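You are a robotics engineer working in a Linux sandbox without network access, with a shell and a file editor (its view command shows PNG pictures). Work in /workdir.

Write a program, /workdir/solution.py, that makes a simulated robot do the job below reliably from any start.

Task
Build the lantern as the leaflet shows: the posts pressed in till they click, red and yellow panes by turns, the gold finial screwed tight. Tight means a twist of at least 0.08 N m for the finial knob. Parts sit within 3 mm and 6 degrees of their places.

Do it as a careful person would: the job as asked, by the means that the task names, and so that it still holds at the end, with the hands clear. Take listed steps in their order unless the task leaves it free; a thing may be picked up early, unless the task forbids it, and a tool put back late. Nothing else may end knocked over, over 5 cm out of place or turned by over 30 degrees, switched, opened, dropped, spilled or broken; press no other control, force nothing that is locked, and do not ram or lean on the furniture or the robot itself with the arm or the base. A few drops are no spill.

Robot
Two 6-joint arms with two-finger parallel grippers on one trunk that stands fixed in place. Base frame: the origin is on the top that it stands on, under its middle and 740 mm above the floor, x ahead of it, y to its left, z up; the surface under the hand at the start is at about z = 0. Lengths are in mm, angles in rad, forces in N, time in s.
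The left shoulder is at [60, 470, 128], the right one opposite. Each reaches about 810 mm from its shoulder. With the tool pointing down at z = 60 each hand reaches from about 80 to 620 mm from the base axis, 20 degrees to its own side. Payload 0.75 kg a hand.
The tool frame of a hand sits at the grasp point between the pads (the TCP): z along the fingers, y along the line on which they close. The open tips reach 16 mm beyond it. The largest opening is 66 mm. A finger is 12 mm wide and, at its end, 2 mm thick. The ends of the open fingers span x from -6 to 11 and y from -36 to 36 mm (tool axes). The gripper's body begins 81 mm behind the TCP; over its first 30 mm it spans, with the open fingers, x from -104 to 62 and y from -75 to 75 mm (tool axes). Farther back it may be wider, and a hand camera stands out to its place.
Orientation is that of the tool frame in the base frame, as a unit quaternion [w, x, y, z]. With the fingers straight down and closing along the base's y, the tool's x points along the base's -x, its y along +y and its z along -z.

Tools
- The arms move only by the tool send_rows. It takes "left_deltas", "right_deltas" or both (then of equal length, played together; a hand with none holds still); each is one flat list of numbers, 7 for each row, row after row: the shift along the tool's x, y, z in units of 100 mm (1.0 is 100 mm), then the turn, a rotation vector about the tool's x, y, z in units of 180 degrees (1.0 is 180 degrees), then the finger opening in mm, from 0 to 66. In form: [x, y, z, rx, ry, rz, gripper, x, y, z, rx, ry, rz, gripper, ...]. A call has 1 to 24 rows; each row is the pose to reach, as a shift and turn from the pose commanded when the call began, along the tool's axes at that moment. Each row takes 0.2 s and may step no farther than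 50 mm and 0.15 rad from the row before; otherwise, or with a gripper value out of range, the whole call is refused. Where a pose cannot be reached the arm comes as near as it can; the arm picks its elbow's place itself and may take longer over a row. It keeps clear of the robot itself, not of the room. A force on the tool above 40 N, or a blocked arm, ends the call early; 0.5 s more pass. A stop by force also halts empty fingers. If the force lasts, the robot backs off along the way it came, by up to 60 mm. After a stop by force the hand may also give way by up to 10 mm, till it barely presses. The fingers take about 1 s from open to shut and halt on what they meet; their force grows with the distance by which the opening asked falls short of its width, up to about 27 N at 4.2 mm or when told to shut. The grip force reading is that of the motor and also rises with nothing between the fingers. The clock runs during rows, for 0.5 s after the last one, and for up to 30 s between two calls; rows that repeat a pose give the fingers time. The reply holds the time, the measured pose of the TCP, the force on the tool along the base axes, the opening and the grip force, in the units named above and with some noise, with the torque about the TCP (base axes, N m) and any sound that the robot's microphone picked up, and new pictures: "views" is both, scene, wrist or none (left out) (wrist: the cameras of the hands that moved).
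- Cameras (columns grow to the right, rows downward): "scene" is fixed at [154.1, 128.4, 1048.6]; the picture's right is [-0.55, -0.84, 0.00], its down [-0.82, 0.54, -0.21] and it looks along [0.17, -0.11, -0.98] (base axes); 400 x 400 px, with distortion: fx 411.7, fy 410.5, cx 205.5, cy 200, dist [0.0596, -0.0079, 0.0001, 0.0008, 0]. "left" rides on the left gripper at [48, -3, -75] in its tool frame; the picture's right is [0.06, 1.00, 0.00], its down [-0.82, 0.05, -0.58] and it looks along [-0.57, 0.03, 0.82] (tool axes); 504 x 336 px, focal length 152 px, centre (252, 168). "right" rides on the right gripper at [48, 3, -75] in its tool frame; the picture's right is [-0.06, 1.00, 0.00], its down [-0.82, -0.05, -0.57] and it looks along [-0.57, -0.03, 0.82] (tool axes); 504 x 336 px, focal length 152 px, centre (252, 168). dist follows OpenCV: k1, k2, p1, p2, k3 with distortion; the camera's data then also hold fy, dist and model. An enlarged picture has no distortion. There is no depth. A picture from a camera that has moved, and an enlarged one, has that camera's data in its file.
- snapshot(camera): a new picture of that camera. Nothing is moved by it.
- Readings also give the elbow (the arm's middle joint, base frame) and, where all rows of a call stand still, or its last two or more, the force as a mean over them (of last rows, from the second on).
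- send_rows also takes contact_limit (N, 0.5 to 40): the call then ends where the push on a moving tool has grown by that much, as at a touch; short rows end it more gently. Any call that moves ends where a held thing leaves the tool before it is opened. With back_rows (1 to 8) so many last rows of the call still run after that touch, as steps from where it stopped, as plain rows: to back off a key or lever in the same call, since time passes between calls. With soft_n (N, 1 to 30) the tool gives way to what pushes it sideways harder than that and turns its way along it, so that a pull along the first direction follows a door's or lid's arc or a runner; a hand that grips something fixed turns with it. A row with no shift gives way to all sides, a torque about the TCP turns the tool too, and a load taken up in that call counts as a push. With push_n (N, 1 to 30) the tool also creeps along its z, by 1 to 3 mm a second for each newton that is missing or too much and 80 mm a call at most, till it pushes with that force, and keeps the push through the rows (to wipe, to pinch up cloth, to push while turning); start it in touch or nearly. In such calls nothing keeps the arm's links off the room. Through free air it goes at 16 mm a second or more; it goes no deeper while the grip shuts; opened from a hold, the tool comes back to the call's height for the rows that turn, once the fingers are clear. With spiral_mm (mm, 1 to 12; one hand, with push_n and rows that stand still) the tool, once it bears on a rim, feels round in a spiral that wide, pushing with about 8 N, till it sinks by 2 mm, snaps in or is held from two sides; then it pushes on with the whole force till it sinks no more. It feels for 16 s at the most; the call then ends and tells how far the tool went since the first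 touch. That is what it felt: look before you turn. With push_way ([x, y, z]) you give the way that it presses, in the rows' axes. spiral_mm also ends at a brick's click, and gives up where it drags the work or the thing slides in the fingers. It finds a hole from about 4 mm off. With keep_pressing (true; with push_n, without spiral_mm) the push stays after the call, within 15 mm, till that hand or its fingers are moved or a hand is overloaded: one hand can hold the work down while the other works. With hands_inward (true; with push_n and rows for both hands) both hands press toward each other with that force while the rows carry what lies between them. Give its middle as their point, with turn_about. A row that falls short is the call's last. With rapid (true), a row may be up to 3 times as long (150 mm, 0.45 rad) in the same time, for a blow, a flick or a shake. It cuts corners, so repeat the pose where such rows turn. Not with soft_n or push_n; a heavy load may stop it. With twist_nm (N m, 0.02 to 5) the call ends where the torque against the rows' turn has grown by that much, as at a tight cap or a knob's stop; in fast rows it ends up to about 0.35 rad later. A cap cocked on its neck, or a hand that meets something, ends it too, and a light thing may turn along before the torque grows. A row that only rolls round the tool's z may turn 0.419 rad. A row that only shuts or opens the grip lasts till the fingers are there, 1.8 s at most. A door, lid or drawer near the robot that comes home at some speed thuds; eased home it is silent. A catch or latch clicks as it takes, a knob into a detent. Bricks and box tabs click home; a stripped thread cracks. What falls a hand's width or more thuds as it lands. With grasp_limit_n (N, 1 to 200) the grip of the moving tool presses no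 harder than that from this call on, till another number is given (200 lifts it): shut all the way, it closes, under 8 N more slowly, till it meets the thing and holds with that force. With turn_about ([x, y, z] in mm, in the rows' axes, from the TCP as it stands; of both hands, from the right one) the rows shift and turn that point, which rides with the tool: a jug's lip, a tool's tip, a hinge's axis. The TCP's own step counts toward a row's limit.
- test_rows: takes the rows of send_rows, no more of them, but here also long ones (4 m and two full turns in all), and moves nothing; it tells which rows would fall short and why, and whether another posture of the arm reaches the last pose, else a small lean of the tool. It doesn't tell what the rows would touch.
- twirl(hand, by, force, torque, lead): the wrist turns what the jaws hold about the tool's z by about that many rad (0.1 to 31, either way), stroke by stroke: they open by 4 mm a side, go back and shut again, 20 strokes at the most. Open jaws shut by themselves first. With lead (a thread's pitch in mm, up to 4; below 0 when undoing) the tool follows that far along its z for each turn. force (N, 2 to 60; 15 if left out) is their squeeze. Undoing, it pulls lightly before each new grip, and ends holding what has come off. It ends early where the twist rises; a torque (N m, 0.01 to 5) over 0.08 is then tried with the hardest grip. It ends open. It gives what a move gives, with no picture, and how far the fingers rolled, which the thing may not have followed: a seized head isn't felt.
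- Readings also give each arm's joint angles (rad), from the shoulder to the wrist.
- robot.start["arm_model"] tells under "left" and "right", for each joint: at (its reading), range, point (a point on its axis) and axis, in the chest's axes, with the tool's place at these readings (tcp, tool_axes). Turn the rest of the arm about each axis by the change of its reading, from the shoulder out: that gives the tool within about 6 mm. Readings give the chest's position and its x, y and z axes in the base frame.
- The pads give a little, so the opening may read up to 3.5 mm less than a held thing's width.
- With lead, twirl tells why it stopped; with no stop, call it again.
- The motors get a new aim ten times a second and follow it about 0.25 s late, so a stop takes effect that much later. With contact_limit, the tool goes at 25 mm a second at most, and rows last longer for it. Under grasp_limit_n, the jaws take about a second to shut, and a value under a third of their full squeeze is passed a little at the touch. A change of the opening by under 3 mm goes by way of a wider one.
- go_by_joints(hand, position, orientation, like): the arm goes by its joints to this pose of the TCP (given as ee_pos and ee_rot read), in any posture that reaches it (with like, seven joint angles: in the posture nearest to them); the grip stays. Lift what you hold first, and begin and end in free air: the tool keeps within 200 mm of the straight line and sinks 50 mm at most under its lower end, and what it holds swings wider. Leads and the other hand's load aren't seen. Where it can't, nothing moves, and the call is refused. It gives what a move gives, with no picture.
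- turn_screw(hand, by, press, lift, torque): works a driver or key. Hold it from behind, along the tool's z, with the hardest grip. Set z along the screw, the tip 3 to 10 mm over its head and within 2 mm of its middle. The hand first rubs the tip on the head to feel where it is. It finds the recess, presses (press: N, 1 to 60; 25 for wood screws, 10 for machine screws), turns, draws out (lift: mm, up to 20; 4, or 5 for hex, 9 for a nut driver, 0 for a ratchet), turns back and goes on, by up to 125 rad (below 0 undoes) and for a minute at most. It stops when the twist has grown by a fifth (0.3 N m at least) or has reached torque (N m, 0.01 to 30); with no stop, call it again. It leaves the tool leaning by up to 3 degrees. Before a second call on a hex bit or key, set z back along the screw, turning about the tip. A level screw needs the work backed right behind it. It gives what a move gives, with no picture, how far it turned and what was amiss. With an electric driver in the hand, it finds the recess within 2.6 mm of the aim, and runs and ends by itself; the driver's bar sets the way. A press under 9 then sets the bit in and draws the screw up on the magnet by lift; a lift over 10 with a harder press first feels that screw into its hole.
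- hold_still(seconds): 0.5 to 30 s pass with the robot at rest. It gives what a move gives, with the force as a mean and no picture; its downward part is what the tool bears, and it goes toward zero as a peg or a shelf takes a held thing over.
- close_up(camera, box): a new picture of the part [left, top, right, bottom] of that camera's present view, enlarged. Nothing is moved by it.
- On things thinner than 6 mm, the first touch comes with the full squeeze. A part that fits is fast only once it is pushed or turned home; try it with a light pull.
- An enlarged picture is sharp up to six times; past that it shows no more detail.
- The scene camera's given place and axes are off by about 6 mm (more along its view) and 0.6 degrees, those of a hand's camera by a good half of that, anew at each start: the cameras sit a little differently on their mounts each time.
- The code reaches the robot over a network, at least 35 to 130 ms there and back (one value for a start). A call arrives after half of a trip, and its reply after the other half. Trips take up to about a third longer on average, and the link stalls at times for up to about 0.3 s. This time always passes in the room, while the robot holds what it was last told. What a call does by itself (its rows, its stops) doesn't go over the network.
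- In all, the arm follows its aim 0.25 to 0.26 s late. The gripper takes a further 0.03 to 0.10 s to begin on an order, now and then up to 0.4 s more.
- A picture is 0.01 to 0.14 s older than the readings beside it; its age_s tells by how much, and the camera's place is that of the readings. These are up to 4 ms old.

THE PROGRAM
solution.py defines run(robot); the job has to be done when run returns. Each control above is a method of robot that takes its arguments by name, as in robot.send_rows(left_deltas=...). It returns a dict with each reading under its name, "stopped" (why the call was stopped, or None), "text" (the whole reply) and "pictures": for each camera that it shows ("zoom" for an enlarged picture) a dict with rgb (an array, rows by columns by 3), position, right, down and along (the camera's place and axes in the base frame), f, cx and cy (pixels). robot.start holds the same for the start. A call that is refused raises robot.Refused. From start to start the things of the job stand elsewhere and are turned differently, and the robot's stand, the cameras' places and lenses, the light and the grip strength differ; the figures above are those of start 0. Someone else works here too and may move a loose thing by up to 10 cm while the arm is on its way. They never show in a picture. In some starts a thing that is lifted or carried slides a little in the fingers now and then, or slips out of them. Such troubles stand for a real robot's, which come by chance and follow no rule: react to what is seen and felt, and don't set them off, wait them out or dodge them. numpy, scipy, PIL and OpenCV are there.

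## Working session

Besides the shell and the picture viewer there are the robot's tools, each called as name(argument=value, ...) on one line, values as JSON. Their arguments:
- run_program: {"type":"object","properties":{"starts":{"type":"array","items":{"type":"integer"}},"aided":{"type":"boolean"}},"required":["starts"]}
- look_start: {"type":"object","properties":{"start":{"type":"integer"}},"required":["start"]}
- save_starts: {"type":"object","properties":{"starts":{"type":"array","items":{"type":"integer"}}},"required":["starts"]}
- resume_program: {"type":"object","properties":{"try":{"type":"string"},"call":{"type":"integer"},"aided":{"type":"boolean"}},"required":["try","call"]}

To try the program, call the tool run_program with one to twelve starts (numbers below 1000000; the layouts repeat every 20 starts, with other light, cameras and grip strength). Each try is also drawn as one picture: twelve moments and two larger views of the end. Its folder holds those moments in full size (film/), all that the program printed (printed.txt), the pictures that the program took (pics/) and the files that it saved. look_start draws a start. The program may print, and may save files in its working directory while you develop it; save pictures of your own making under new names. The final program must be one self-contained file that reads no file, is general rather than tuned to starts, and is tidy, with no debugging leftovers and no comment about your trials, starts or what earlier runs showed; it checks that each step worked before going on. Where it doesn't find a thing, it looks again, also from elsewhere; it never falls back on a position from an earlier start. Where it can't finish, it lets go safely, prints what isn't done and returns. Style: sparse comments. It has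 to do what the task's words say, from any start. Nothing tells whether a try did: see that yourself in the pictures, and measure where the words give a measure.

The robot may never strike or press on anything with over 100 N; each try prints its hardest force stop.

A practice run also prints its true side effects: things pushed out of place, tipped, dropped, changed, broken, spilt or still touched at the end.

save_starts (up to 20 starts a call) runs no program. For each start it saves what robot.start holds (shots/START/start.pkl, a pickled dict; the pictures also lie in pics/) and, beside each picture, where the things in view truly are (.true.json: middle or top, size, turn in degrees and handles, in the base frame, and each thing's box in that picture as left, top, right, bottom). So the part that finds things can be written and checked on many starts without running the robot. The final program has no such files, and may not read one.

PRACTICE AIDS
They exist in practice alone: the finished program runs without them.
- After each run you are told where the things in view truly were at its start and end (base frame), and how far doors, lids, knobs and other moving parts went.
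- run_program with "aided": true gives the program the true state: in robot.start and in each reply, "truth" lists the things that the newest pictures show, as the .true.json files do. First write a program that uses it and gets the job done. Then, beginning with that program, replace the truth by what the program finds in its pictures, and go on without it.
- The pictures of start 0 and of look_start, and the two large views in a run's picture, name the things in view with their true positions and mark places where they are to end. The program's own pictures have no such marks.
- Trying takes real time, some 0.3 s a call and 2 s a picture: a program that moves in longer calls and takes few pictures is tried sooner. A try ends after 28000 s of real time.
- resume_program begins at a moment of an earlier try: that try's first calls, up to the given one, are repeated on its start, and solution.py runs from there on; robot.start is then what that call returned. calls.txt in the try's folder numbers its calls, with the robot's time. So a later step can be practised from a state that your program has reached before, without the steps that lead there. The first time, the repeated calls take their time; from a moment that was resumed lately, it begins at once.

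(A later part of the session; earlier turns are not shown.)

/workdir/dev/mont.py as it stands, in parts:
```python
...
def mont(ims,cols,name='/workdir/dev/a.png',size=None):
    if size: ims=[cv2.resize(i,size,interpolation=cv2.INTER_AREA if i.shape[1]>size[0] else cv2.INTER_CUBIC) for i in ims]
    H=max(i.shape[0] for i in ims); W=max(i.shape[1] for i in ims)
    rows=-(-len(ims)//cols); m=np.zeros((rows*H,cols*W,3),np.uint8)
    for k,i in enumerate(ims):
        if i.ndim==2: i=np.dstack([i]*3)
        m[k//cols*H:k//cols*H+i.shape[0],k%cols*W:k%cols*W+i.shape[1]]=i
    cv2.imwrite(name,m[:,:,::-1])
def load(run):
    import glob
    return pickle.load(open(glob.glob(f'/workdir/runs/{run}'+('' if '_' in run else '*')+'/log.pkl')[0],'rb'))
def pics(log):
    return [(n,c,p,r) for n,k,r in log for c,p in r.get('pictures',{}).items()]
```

```bash
cd /workdir; cat dev/logger.py dev/mont.py dev/dbg.py dev/truth.py; cat dev/e9.py; cat dev/vis0.py; nproc; free -g
```

```text
import pickle, time, traceback, numpy as np, cv2
class Proxy:
    def __init__(s,robot):
        s._r=robot; s.start=robot.start; s.Refused=robot.Refused; s.log=[('start',{},robot.start)]; s.tag=''; s.notes=[]; s.t0=time.time()
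    def __getattr__(s,n):
        f=getattr(s._r,n)
        def g(**k):
            r=f(**k); s.log.append((n+':'+s.tag,k,r)); return r
        return g
    def note(s,*a): s.notes.append((len(s.log)-1,)+a)
    def save(s):
        pickle.dump(s.log,open('log.pkl','wb')); pickle.dump(s.notes,open('notes.pkl','wb')); print('real time',round(time.time()-s.t0),'calls',len(s.log))
import sys,cv2,numpy as np,pickle
def mont(ims,cols,name='/workdir/dev/a.png',size=None):
    if size: ims=[cv2.resize(i,size,interpolation=cv2.INTER_AREA if i.shape[1]>size[0] else cv2.INTER_CUBIC) for i in ims]
    H=max(i.shape[0] for i in ims); W=max(i.shape[1] for i in ims)
    rows=-(-len(ims)//cols); m=np.zeros((rows*H,cols*W,3),np.uint8)
    for k,i in enumerate(ims):
        if i.ndim==2: i=np.dstack([i]*3)
        m[k//cols*H:k//cols*H+i.shape[0],k%cols*W:k%cols*W+i.shape[1]]=i
    cv2.imwrite(name,m[:,:,::-1])
def load(run):
    import glob
    return pickle.load(open(glob.glob(f'/workdir/runs/{run}'+('' if '_' in run else '*')+'/log.pkl')[0],'rb'))
def pics(log):
    return [(n,c,p,r) for n,k,r in log for c,p in r.get('pictures',{}).items()]
from mont import *
from lib import *
np.set_printoptions(suppress=True,linewidth=170,precision=2)
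K6=np.array([1,1,1,57.3,57.3,57.3])
class Fake:
    def __init__(s,st): s.start=st
def bright(i): return (255*(i/255.)**.6).astype(np.uint8)
def draw(v,items,sc=1):
    im=bright(v.rgb); im[v.covered>0]=im[v.covered>0]//2+np.array([0,0,70],np.uint8)
    im=cv2.resize(im,None,fx=sc,fy=sc,interpolation=cv2.INTER_CUBIC)
    for shape,T in items:
        E=moved(T,shape(apply(inv(T),v.T[:3,3]))); sh=v.shows(E[:,:3]); E=E[sh]
        if not len(E): continue
        uv=v.pixels(E[:,:3]); t,n,st=v.find_edges(E,2.5); ok=(st>.02)&(norm(t-uv)<1.2)
        for u,o in zip(uv,ok): cv2.circle(im,tuple(((u+.5)*sc*16-8).astype(int)),14,(0,255,0) if o else (255,0,255),-1,8,4)
    return im
import json,glob
def truth(s):
    T={}
    for c in ('scene','left','right'):
        for t in json.load(open(f'/workdir/shots/{s}/pics/000_{c}.true.json'))['things']:
            T[(t['name'],tuple(t.get('centre',t.get('top'))))]=t
    return list(T.values())
if __name__=='__main__':
    import collections
    for s in range(20):
        by=collections.defaultdict(list)
        for t in truth(s): by[t['name']].append(t)
        print('---',s)
        for n,l in sorted(by.items()):
            print('  ',n,l[0]['size'],[(t['centre'][:2],t['yaw']) for t in l] if len(l)<2 else ([tuple(int(v) for v in t['centre'][:2]) for t in l],l[0]['yaw']))
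from dbg import *
import glob
A=[];b=[];B=[]
for d in('007_start2','007_start4'):
    N=pickle.load(open(f'../runs/{d}/notes.pkl','rb')); L=load(d); a=Arm(Fake(L[0][2]),'right')
    I=[n for n in N if n[1]=='id']
    for p,m in zip(I[::2],I[1::2]):
        e1,e2=p[3]-p[4],m[3]-m[4]; A.append(a.weight_levers(p[4])/STIFFNESS[:,None]); b.append((e1+e2)/2); B.append((e1-e2)*p[2]/2)
A=np.array(A);b=np.array(b);B=np.array(B)
x=np.linalg.lstsq(A.reshape(-1,4),b.ravel(),rcond=None)[0]; print(x,(b-A@x).std(0)*1000,(b-A@x).mean(0)*1000,B.mean(0)*1000,np.polyfit(abs(A@x)[:,1],B[:,1],1)*1000)
# fingers
V=[]
for d in sorted(glob.glob('../runs/006*')):
    L=load(d.split('/')[-1]); arms={h:Arm(Fake(L[0][2]),h) for h in('left','right')}; last=None
    for n,k,r in L:
        if 'left_ee_pos' in r: last=r
        if 'finger' in n: h=k['camera']; V.append((d[-3:]+h,last[h+'_finger_gap'],View(r['pictures']['zoom'],arms[h].mount)))
keys=sorted({v[0] for v in V}); print([v[1] for v in V[:6]])
v66,v10=[v[2] for v in V if v[0]=='rt1left'][::2]
def tri(u1,u2):
    o=least_squares(lambda P:np.r_[v66.pixels(P-[0,33,0])-u1,v10.pixels(P-[0,5,0])-u2],[0,0,10.]); return o.x
c=np.array([tri((98,75),(228,83)),tri((105,76),(233,83)),tri((111,112),(234,115))]); print(c)
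c[:,1]*=-1
g=np.r_[c.ravel(),c[0,:2]+[4,5],c[2,:2]+[-5,1]]
def shape(g,gap):
    c1,c2,c3=g[:9].reshape(3,3); a=np.r_[g[9:11],0]; d=np.r_[g[11:13],0]; E=[]
    for s in(1,-1):
        f=lambda p:(p+[0,gap/2,0])*[1,s,1]
        for p,q,o,n in((a,c1,(0,s,1),10),(c1,c2,(0,0,1),2),(c2,c3,(0,-s,0),7),(c3,d,(-1,-s,0),10)):
            p,q=f(p),f(q); t=(q-p)/norm(q-p); E+=[np.r_[p+(q-p)*u,t,o,BRIGHTER] for u in (np.linspace(.1,.9,n) if n>2 else(.4,.6))]
    return np.array(E)
x=np.r_[g,np.zeros(3*len(keys))]
for reach in(25,20,12,8,5,3,2.5):
    W=lambda x,v:moved(pose(x[13:].reshape(-1,3)[keys.index(v[0])]),shape(x[:13],v[1]))
    M=[v[2].find_edges(W(x,v),reach)+(v[2].shows(W(x,v)[:,:3]),) for v in V]
    def f(x): return np.concatenate([((v[2].pixels(W(x,v)[:,:3])-m[0])*m[1]).sum(1)*(m[2]>.04)*m[3] for v,m in zip(V,M)]+[x[13:]/10,x[13:].reshape(-1,3).sum(0)])
    o=least_squares(f,x,loss='cauchy',f_scale=reach/5,max_nfev=8); x=o.x
print(x[:9].reshape(3,3),x[9:13],x[13:].reshape(-1,3),np.median(abs(o.fun)),sep='\n')
mont([draw(v[2],[(lambda e:W(x,v),np.eye(4))]) for v in V[:6]],3)
from kin import *
from mont import *
from scipy.ndimage import gaussian_filter1d
np.set_printoptions(suppress=True,linewidth=170,precision=2)
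import os
GAM=float(os.environ.get('GAM',1))
class View:
    def __init__(s,p):
        s.rgb=p['rgb']; s.f=p['f']; s.c=np.array([p['cx'],p['cy']])-.5; s.T=campose(p)
        s.img=s.rgb.astype(np.float32)**GAM/255**(GAM-1)
    def uv(s,X): return s.c+s.f*X[...,:2]/X[...,2:]
def app(T,P): return P@T[:3,:3].T+T[:3,3]
def exp(x): return pose(rv(x[3:]),x[:3])
def log(T): return np.r_[T[:3,3],vr(T[:3,:3])]
def seg(a,b,out,w,step=4,trim=1.):
    a,b=np.array(a,float),np.array(b,float); L=np.linalg.norm(b-a); t=(b-a)/L
    s=np.linspace(trim,L-trim,max(2,int(L/step)))[:,None]
    return np.hstack([a+s*t,np.tile(np.r_[t,out,w],(len(s),1))])
def ring(c,r,w,n=16):
    a=np.arange(n)*2*np.pi/n; o=np.c_[np.cos(a),np.sin(a),0*a]
    return np.hstack([c+r*o,np.c_[-o[:,1],o[:,0],0*a],o,np.tile(w,(n,1))])
def pol(r,a,z=0): return np.array([r*np.cos(a),r*np.sin(a),z])
def poly(V,w,step=4,trim=1.):
    V=np.array(V,float); c=V.mean(0); E=[]
    for a,b in zip(V,np.roll(V,-1,0)):
        t=(b-a)/np.linalg.norm(b-a); o=a-c; o=o-t*(o@t)
        E.append(seg(a,b,o/np.linalg.norm(o),w,step,trim))
    return np.vstack(E)
def search(v,E,T,reach):
    X=app(T,E[:,:3]); uv=v.uv(X)
    t=v.uv(X+.1*E[:,3:6]@T[:3,:3].T)-uv; t/=np.linalg.norm(t,axis=1)[:,None]+1e-12
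    n=np.c_[-t[:,1],t[:,0]]
    n*=np.sign(((v.uv(X+.1*E[:,6:9]@T[:3,:3].T)-uv)*n).sum(1))[:,None]
    s=np.arange(-reach-3,reach+3.1,.5)
    prof=0
    for k in(-1.5,0,1.5):
        g=(uv[:,None]+s[None,:,None]*n[:,None]+k*t[:,None]).astype(np.float32)
        prof=prof+cv2.remap(v.img,g[...,0],g[...,1],cv2.INTER_LINEAR,borderMode=cv2.BORDER_REPLICATE)/3
    d=gaussian_filter1d(prof,1.6,axis=1,order=1)*2/(prof.mean(1,keepdims=True)+20)
    sc=(d*E[:,None,9:12]).sum(2)
    any_=~E[:,9:12].any(1); sc[any_]=np.linalg.norm(d[any_],axis=2)/1.7
    pk=np.zeros_like(sc); m=(sc[:,1:-1]>=sc[:,:-2])&(sc[:,1:-1]>sc[:,2:]); pk[:,1:-1]=np.where(m,sc[:,1:-1],0)
    pk*=np.exp(-.5*(s/reach*1.3)**2)*(abs(s)<=reach)
    i=np.clip(pk.argmax(1),1,len(s)-2); r=np.arange(len(E))
    a,b,c=sc[r,i-1],sc[r,i],sc[r,i+1]
    off=s[i]+.25*(a-c)/np.minimum(a-2*b+c,-1e-9)
    H,W=v.img.shape[:2]
    ok=(pk[r,i]>.012)&(X[:,2]>10)&(uv[:,0]>2)&(uv[:,1]>2)&(uv[:,0]<W-3)&(uv[:,1]<H-3)
    return uv,n,np.where(ok,off,0),ok,b
def fit(v,E,T,reaches=(12,8,5,3,2,2)):
    for reach in reaches:
        uv,n,off,ok,st=search(v,E,T,reach)
        tgt=uv+n*off[:,None]
        for it in range(4):
            f=lambda T:((v.uv(app(T,E[:,:3]))-tgt)*n).sum(1)
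            r=f(T); Jm=np.array([(f(T@exp(e*1e-4))-r)/1e-4 for e in np.eye(6)]).T
            w=ok/(1+(r/(reach/5))**2)**(1 if it<2 else 2)
            A=Jm.T@(Jm*w[:,None])+np.diag([1e-3]*3+[30]*3)
            T=T@exp(-np.linalg.solve(A,Jm.T@(w*r)))
    return T,A,ok&(abs(r)<1),r,tgt,n
def draw(v,E,T,ok=None,sc=1):
    im=cv2.resize((255*(v.rgb/255.)**.6).astype(np.uint8),None,fx=sc,fy=sc,interpolation=cv2.INTER_CUBIC)
    X=app(T,E[:,:3])
    for k,u in enumerate(v.uv(X)):
        if X[k,2]>5 and abs(u).max()<5000: cv2.circle(im,tuple(((u+.5)*sc*16-8).astype(int)),12,(0,255,0) if ok is None or ok[k] else (255,0,255),-1,8,4)
    return im
RED=[1,0,0];BLUE=[0,0,1]
def base(g):
    Rh,rh,sl,sw,ap,rw,Ro=g; E=[]
    for k in range(6):
        a=k*np.pi/3; E.append(ring(pol(Rh,a),rh,RED,12))
        n=pol(1,a+np.pi/6); t=pol(1,a+2*np.pi/3)
        E.append(poly([n*(ap+i*sw)+t*j*sl for i,j in((1,1),(1,-1),(-1,-1),(-1,1))],RED))
    E.append(ring(np.zeros(3),rw,[0,0,0],24)); E.append(poly([pol(Ro,k*np.pi/3) for k in range(6)],[0,0,0],6,3))
    return np.vstack(E)
def coarse(v,T0,z=0,half=170):
    g=np.arange(-half,half+1,1.); X,Y=np.meshgrid(g,g)
    uv=v.uv(app(T0,np.stack([X,Y,X*0+z],-1))).astype(np.float32)
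    im=cv2.remap(np.log(v.rgb[...,0].astype(np.float32)+20),uv[...,0],uv[...,1],cv2.INTER_LINEAR,borderMode=cv2.BORDER_REPLICATE)
    im=cv2.morphologyEx(im,cv2.MORPH_BLACKHAT,np.ones((13,13),np.uint8)); im=cv2.GaussianBlur(np.minimum(im,.6),(0,0),1.5)
    best=(-1,)
    for s in (.94,.97,1,1.03,1.06):
      for a in np.radians(np.arange(-12,13,2)):
        t=np.zeros((161,161),np.float32)
        P=np.array([pol(69.5*s,a+k*np.pi/3)[:2]+80 for k in range(6)])
        cv2.polylines(t,[np.round(P).astype(int)],True,1,5); t=cv2.GaussianBlur(t,(0,0),1.5)
        m=cv2.matchTemplate(im,t,cv2.TM_CCOEFF_NORMED); _,mx,_,l=cv2.minMaxLoc(m)
        if mx>best[0]: best=(mx,l[0]+80-half,l[1]+80-half,a,s)
    _,x,y,a,s=best
    T=T0@pose(rv([0,0,a]),[x,y,0]); T[:3,3]/=s
    return T,best
2
               total        used        free      shared  buff/cache   available
Mem:               3           0           3           0           0           3
Swap:              0           0           0
```

```bash
cd /workdir; cat dev/x1.py dev/x2.py; cat dev/e7.py dev/e6.py | head -120; python3 dev/truth.py | head -60
```

```text
import sys; sys.path.insert(0,'/workdir/dev')
from logger import Proxy
def run(robot):
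    R=Proxy(robot)
    try:
        arms=[Arm(R,h) for h in('left','right')]
        def go(a,T,tag=''):
            q=a.reach(T); assert q is not None,T
            q0=a.q.copy(); a.follow(a.spaced([a.q,q],35)); R.note('go',a.hand,q0,q,a.q.copy(),a.servo.copy(),a.aim_known)
        def cu(a,box,tag):
            R.tag=tag; R.close_up(camera=a.hand,box=box); R.tag=''
        park=lambda a: pointing((300,a.side*400,270),-a.side*.3)
        for a in arms: go(a,park(a)); a.fix_aim()
        for a in arms:
            s=a.side
            go(a,pointing((290,s*240,290),0,20*DEG)); cu(a,[0,0,252,168],'far'); cu(a,[252,0,504,168],'far')
            go(a,pointing((180,s*230,270),0,0*DEG)); cu(a,[126,0,378,168],'near')
            for g in(66,36,10):
                a.set_grip(g); cu(a,[168,112,336,224],'finger')
            a.set_grip(66)
            c=np.array([255,10,200]) if s>0 else np.array([270,-100,200])
            for k,(dy,lean) in enumerate([(0,15),(80,0),(-80,0),(150,-5)]):
                go(a,pointing(c+[0,0,15*(k%2)],-s*(68-dy)*DEG,lean*DEG)); cu(a,[126,0,378,168],'base')
            go(a,park(a))
    finally: R.save()

import sys; sys.path.insert(0,'/workdir/dev')
from logger import Proxy
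def run(robot):
    R=Proxy(robot)
    try:
        arms=[Arm(R,h) for h in('left','right')]
        rng=np.random.default_rng(int(abs(robot.start['left_ee_pos'][0])*10))
        park=lambda a: pointing((300,a.side*400,270),-a.side*.3)
        for a in arms:
            a.follow(a.spaced([a.q,a.reach(park(a))],35)); a.fix_aim()
        a=arms[1]
        for k in range(12):
            q=None
            while q is None:
                p=np.array([rng.uniform(180,380),rng.uniform(-400,-20),rng.uniform(215,300)])
                q=a.reach(pointing(p,a.heading(p)+rng.uniform(-2.5,2.5),rng.uniform(0,.5)))
            a.follow(a.spaced([a.q,q],40),learn=False)
            c=q+a.sag(q)
            for s in(1,-1):
                w=s*np.array([1,-1,1,1,1,1])
                a.send([c-w*.035,c-w*.035,c-w*.02,c-w*.01,c,c,c]); R.note('id',w,c,a.q.copy(),a.aim_known)
            if k<2:
                for d in(0,0,4,8,12,16,20,24,28,32,36,36,32,28):
                    u=c+np.array([1,-1,1,1,1,1])*d/1000; a.send([u]); R.note('st',d,u,a.q.copy(),a.aim_known)
                a.call('hold_still',seconds=10); R.note('st',-1,u,a.q.copy(),a.aim_known)
    finally: R.save()
from mont import *
from lib import *
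np.set_printoptions(suppress=True,linewidth=170,precision=1)
class Fake:
    def __init__(s,st): s.start=st
for d in('007_start2','007_start4'):
    N=pickle.load(open(f'../runs/{d}/notes.pkl','rb')); L=load(d); a=Arm(Fake(L[0][2]),'right')
    I=[n for n in N if n[1]=='id']; print(d,all(n[5] for n in N))
    for p,m in zip(I[::2],I[1::2]):
        e1,e2=p[3]-p[4],m[3]-m[4]; q=(p[4]+m[4])/2
        print('mid',(e1+e2)*500,'model',a.sag(q)*1000,'band',(e1-e2)*p[2]*500)
    if d[-1]=='2':
      S=[n for n in N if n[1]=='st'][:15]
      for n in S: print(n[2],(n[4]-S[0][4])*1000,(n[3]-n[4])*1000)
from mont import *
import lib, glob
from lib import *
np.set_printoptions(suppress=True,linewidth=170,precision=1)
N=pickle.load(open('../runs/006_start1/notes.pkl','rb'))
for n in N: print(n[2][0],((n[4]-n[5])*1000).round(1),'dir',np.sign(n[4]-n[3]).astype(int),'bias',n[6][:,0]*1000,'band',n[6][:,1]*1000)
for d in sorted(glob.glob('../runs/006*')):
    N=pickle.load(open(d+'/notes.pkl','rb')); print(d,N[9][6].T.ravel()*1000,N[-1][6].T.ravel()*1000)
P=pics(load('006_start1/'))
mont([p['rgb'] for n,c,p,r in P if c=='zoom' and ('far' in n or 'near' in n or 'fing' in n)],3)
--- 0
   electric candle [38.0, 38.0, 72.0] [([451.0, -21.0], -78.0)]
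   finial knob [27.0, 27.0, 43.0] [([326.0, -220.0], 84.0)]
   lantern frame [180.0, 156.0, 14.0] [([191.0, 188.0], -35.0)]
   lantern post [15.0, 15.0, 146.0] ([(404, 239), (422, 190), (440, 142), (453, 257), (471, 208), (489, 160)], 110.0)
   lantern roof [168.0, 146.0, 70.0] [([187.0, -296.0], 13.0)]
   post holder [150.0, 95.0, 17.0] [([447.0, 199.0], -70.0)]
   red pane [50.0, 5.0, 132.0] ([(397, -265), (438, -262), (483, -260)], -86.0)
   yellow pane [50.0, 5.0, 132.0] ([(443, -342), (488, -339)], -86.0)
--- 1
   electric candle [38.0, 38.0, 72.0] [([489.0, 118.0], -14.0)]
   finial knob [27.0, 27.0, 43.0] [([288.0, 124.0], -159.0)]
   lantern frame [180.0, 156.0, 14.0] [([157.0, 164.0], 99.0)]
   lantern post [15.0, 15.0, 146.0] ([(363, 243), (369, 192), (374, 140), (414, 249), (420, 197), (426, 146)], 96.0)
   lantern roof [168.0, 146.0, 70.0] [([188.0, -290.0], -18.0)]
   red pane [50.0, 5.0, 132.0] ([(376, -261), (416, -249), (459, -236)], -73.0)
   yellow pane [50.0, 5.0, 132.0] ([(396, -339), (439, -325), (482, -312)], -73.0)
--- 2
   electric candle [38.0, 38.0, 72.0] [([432.0, -78.0], -50.0)]
   finial knob [27.0, 27.0, 43.0] [([410.0, 64.0], -83.0)]
   lantern frame [180.0, 156.0, 14.0] [([143.0, 247.0], 169.0)]
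   lantern post [15.0, 15.0, 146.0] ([(397, 263), (378, 215), (359, 166), (445, 244), (426, 196), (407, 147)], 68.0)
   lantern roof [168.0, 146.0, 70.0] [([230.0, -251.0], 111.0)]
   red pane [50.0, 5.0, 132.0] ([(405, -268), (444, -255), (487, -241)], -72.0)
   yellow pane [50.0, 5.0, 132.0] ([(426, -345), (469, -331), (512, -317)], -72.0)
--- 3
   electric candle [38.0, 38.0, 72.0] [([483.0, 278.0], -163.0)]
   finial knob [27.0, 27.0, 43.0] [([243.0, -182.0], -169.0)]
   lantern frame [180.0, 156.0, 14.0] [([207.0, 237.0], -84.0)]
   lantern post [15.0, 15.0, 146.0] ([(341, 268), (351, 217), (360, 166), (392, 278), (402, 227), (412, 176)], 101.0)
   lantern roof [168.0, 146.0, 70.0] [([60.0, -227.0], 1.0)]
   red pane [50.0, 5.0, 132.0] ([(322, -210), (363, -203), (407, -196)], -81.0)
   yellow pane [50.0, 5.0, 132.0] ([(331, -289), (375, -282), (420, -275)], -81.0)
--- 4
   electric candle [38.0, 38.0, 72.0] [([607.0, 242.0], -68.0)]
   finial knob [27.0, 27.0, 43.0] [([452.0, 95.0], 101.0)]
   lantern frame [180.0, 156.0, 14.0] [([184.0, 174.0], -162.0)]
   lantern post [15.0, 15.0, 146.0] ([(385, 274), (373, 223), (361, 173), (436, 262), (424, 211), (412, 161)], 77.0)
   lantern roof [168.0, 146.0, 70.0] [([137.0, -305.0], 161.0)]
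   red pane [50.0, 5.0, 132.0] ([(403, -292), (445, -298), (489, -305)], -99.0)
   yellow pane [50.0, 5.0, 132.0] ([(388, -370), (432, -377), (476, -384)], -99.0)
--- 5
   electric candle [38.0, 38.0, 72.0] [([414.0, -71.0], 130.0)]
   finial knob [27.0, 27.0, 43.0] [([523.0, -292.0], 38.0)]
   lantern frame [180.0, 156.0, 14.0] [([183.0, 154.0], -69.0)]
   lantern post [15.0, 15.0, 146.0] ([(475, 181), (472, 129), (469, 78), (527, 178), (524, 126), (521, 74)], 87.0)
   lantern roof [168.0, 146.0, 70.0] [([182.0, -282.0], 82.0)]
   red pane [50.0, 5.0, 132.0] ([(371, -285), (412, -282), (457, -280)], -87.0)
   yellow pane [50.0, 5.0, 132.0] ([(372, -365), (417, -362), (462, -360)], -87.0)
--- 6
   electric candle [38.0, 38.0, 72.0] [([356.0, -208.0], 52.0)]
   finial knob [27.0, 27.0, 43.0] [([547.0, 193.0], -162.0)]
   lantern frame [180.0, 156.0, 14.0] [([157.0, 181.0], -1.0)]
   lantern post [15.0, 15.0, 146.0] ([(394, 217), (393, 165), (391, 113), (446, 215), (445, 163), (443, 111)], 88.0)
   lantern roof [168.0, 146.0, 70.0] [([64.0, -194.0], 17.0)]
   red pane [50.0, 5.0, 132.0] ([(373, -326), (414, -325), (459, -323)], -88.0)
   yellow pane [50.0, 5.0, 132.0] ([(373, -406), (418, -405), (463, -403)], -88.0)
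--- 7
   electric candle [38.0, 38.0, 72.0] [([521.0, -91.0], -180.0)]
   finial knob [27.0, 27.0, 43.0] [([546.0, 230.0], -5.0)]Exception ignored on flushing sys.stdout:
BrokenPipeError: [Errno 32] Broken pipe
```

View /workdir/start0/pics/000_scene.png

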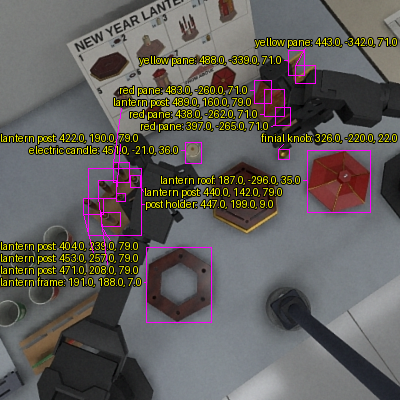

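```bash
cd /workdir/dev; python3 -c "
from mont import *
L=load('005_start5'); P=pics(L)
for i,(n,c,p,r) in enumerate(P): print(i,n,c,p['rgb'].shape,round(p['f']),[round(v) for v in p['position']])
P=pics(load('006_start1'))
for i,(n,c,p,r) in enumerate(P): print(i,n,c,p['rgb'].shape,round(p['f']),[round(v) for v in p['position']])
mont([(255*(p['rgb']/255)**.7).astype(np.uint8) for n,c,p,r in P if c=='zoom' and ('far' in n or 'near' in n)],3)
"
```

```text
0 start scene (400, 400, 3) 354 [-101, 111, 1263]
1 start right (336, 504, 3) 152 [213, -766, 288]
2 start left (336, 504, 3) 152 [328, 650, 284]
3 send_rows:grip0 left (336, 504, 3) 152 [279, 197, 286]
4 close_up:grip0 zoom (336, 504, 3) 364 [279, 197, 286]
5 snapshot:grip90 left (336, 504, 3) 152 [279, 198, 286]
6 close_up:grip90 zoom (336, 504, 3) 364 [279, 198, 286]
7 snapshot:grip180 left (336, 504, 3) 152 [278, 198, 286]
8 close_up:grip180 zoom (336, 504, 3) 364 [278, 198, 286]
9 send_rows:posts left (336, 504, 3) 152 [327, 238, 188]
10 close_up:posttop zoom (336, 504, 3) 911 [327, 238, 187]
11 close_up:post zoom (336, 504, 3) 319 [327, 238, 187]
12 send_rows:frame left (336, 504, 3) 152 [150, 154, 223]
13 close_up:frame zoom (336, 504, 3) 319 [150, 154, 223]
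14 send_rows:base right (336, 504, 3) 152 [335, -137, 186]
15 close_up:base zoom (336, 504, 3) 340 [335, -137, 186]
16 send_rows:base right (336, 504, 3) 152 [317, -132, 264]
17 close_up:base zoom (336, 504, 3) 340 [317, -132, 264]
18 send_rows:base right (336, 504, 3) 152 [291, -207, 262]
19 close_up:base zoom (336, 504, 3) 340 [291, -207, 262]
20 send_rows:base right (336, 504, 3) 152 [213, -116, 242]
21 close_up:base zoom (336, 504, 3) 340 [213, -116, 242]
22 send_rows:base right (336, 504, 3) 152 [193, -141, 258]
23 close_up:base zoom (336, 504, 3) 340 [193, -141, 258]
24 send_rows:base right (336, 504, 3) 152 [225, -41, 288]
25 close_up:base zoom (336, 504, 3) 340 [225, -41, 288]
26 send_rows:base right (336, 504, 3) 152 [267, -84, 209]
27 close_up:base zoom (336, 504, 3) 340 [267, -84, 209]
28 send_rows:base right (336, 504, 3) 152 [253, -81, 281]
29 close_up:base zoom (336, 504, 3) 340 [253, -81, 282]
30 send_rows:base right (336, 504, 3) 152 [244, -80, 248]
31 close_up:base zoom (336, 504, 3) 340 [244, -80, 248]
32 send_rows:base right (336, 504, 3) 152 [237, -118, 243]
33 close_up:base zoom (336, 504, 3) 340 [237, -118, 243]
34 send_rows:base right (336, 504, 3) 152 [260, -176, 263]
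35 close_up:base zoom (336, 504, 3) 340 [260, -176, 263]
36 send_rows:base right (336, 504, 3) 152 [269, -151, 264]
37 close_up:base zoom (336, 504, 3) 340 [269, -151, 264]
38 send_rows:roof right (336, 504, 3) 152 [180, -317, 240]
39 close_up:roof zoom (336, 504, 3) 319 [180, -317, 240]
40 send_rows:rack right (336, 504, 3) 152 [224, -317, 245]
41 close_up:rack zoom (336, 504, 3) 319 [224, -317, 245]
42 send_rows:rack right (336, 504, 3) 152 [359, -317, 299]
43 close_up:rack zoom (336, 504, 3) 319 [359, -317, 299]
44 send_rows:candle right (336, 504, 3) 152 [322, -168, 153]
45 close_up:candle zoom (336, 504, 3) 510 [322, -168, 153]
46 send_rows:base left (336, 504, 3) 152 [220, 41, 220]
47 close_up:base zoom (336, 504, 3) 340 [220, 41, 220]
48 send_rows:base left (336, 504, 3) 152 [213, 66, 199]
49 close_up:base zoom (336, 504, 3) 340 [213, 66, 199]
50 send_rows:base left (336, 504, 3) 152 [187, 26, 222]
51 close_up:base zoom (336, 504, 3) 340 [187, 26, 222]
52 send_rows:base left (336, 504, 3) 152 [252, 84, 212]
53 close_up:base zoom (336, 504, 3) 340 [252, 84, 212]
54 send_rows:base left (336, 504, 3) 152 [234, 86, 217]
55 close_up:base zoom (336, 504, 3) 340 [234, 86, 217]
56 send_rows:base left (336, 504, 3) 152 [238, 55, 232]
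57 close_up:base zoom (336, 504, 3) 340 [238, 55, 232]
58 send_rows:base left (336, 504, 3) 152 [190, 18, 238]
59 close_up:base zoom (336, 504, 3) 340 [190, 18, 238]
60 send_rows:base left (336, 504, 3) 152 [263, 64, 248]
61 close_up:base zoom (336, 504, 3) 340 [263, 64, 248]
0 start scene (400, 400, 3) 540 [-164, -999, 1428]
1 start right (336, 504, 3) 152 [269, -151, 294]
2 start left (336, 504, 3) 152 [317, 200, 294]
3 close_up:far zoom (336, 504, 3) 304 [220, 236, 347]
4 close_up:far zoom (336, 504, 3) 304 [220, 236, 347]
5 close_up:near zoom (336, 504, 3) 304 [130, 228, 347]
6 close_up:finger zoom (336, 504, 3) 456 [130, 228, 347]
7 close_up:finger zoom (336, 504, 3) 456 [130, 228, 347]
8 close_up:finger zoom (336, 504, 3) 456 [130, 228, 347]
9 close_up:base zoom (336, 504, 3) 304 [227, 70, 264]
10 close_up:base zoom (336, 504, 3) 304 [209, -3, 290]
11 close_up:base zoom (336, 504, 3) 304 [294, 40, 274]
12 close_up:base zoom (336, 504, 3) 304 [253, -32, 291]
13 close_up:far zoom (336, 504, 3) 304 [220, -235, 348]
14 close_up:far zoom (336, 504, 3) 304 [220, -235, 348]
15 close_up:near zoom (336, 504, 3) 304 [129, -229, 345]
16 close_up:finger zoom (336, 504, 3) 456 [129, -228, 345]
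17 close_up:finger zoom (336, 504, 3) 456 [129, -228, 346]
18 close_up:finger zoom (336, 504, 3) 456 [129, -228, 346]
19 close_up:base zoom (336, 504, 3) 304 [243, -159, 262]
20 close_up:base zoom (336, 504, 3) 304 [223, -87, 292]
21 close_up:base zoom (336, 504, 3) 304 [309, -128, 273]
22 close_up:base zoom (336, 504, 3) 304 [266, -58, 292]
```

View /workdir/dev/a.png

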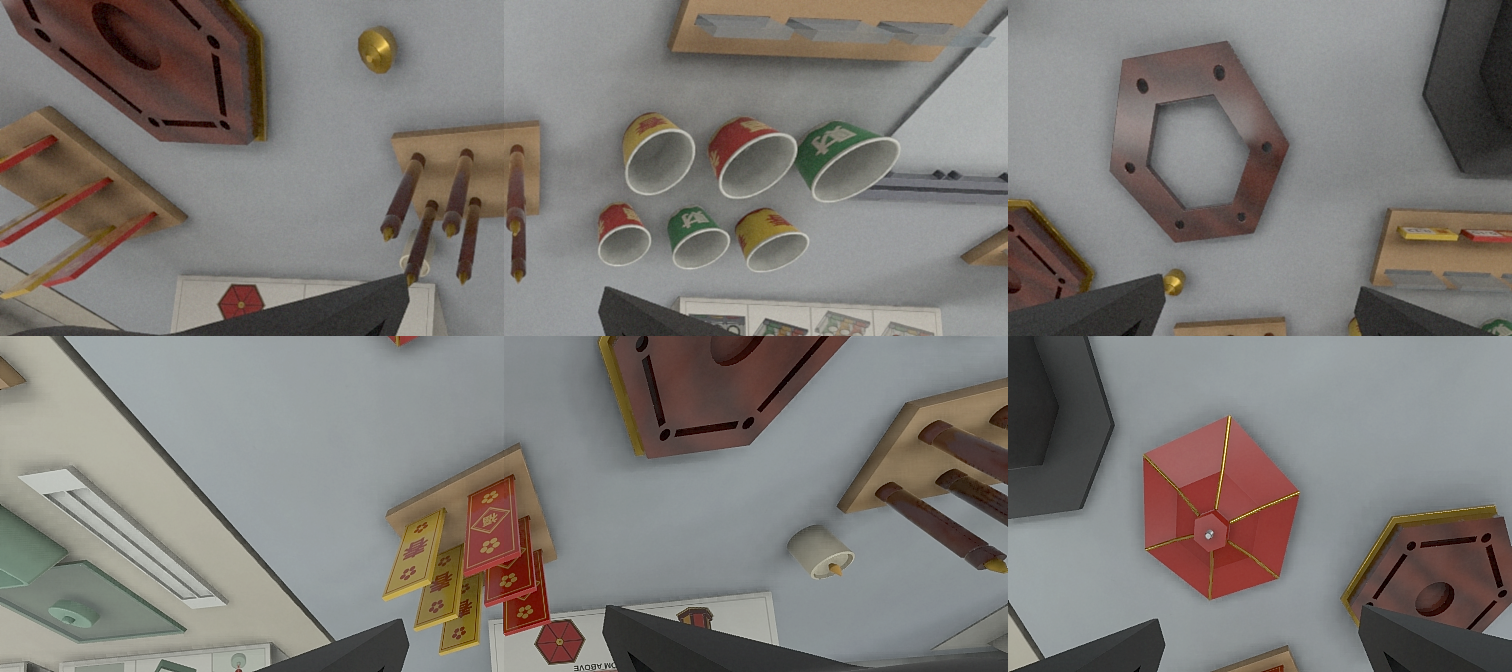

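```bash
cd /workdir/dev; python3 -c "
from mont import *
L=load('005_start5'); P=pics(L)
mont([(255*(P[i][2]['rgb']/255)**.7).astype(np.uint8) for i in (9,10,11,13,39,41,43,45,15)],3)
"; ls /workdir/runs/*/pics | head -40
```

```text
/workdir/runs/002_start1/pics:
000_left.json
000_left.png
000_right.json
000_right.png
000_scene.json
000_scene.png

/workdir/runs/003_start5/pics:
000_left.json
000_left.png
000_right.json
000_right.png
000_scene.json
000_scene.png
001_zoom.json
001_zoom.png
002_zoom.json
002_zoom.png
003_zoom.json
003_zoom.png
004_zoom.json
004_zoom.png
005_zoom.json
005_zoom.png
006_zoom.json
006_zoom.png
007_zoom.json
007_zoom.png
008_zoom.json
008_zoom.png
009_zoom.json
009_zoom.png

/workdir/runs/004_start5/pics:
000_left.json
000_left.png
000_right.json
000_right.png
000_scene.json
```

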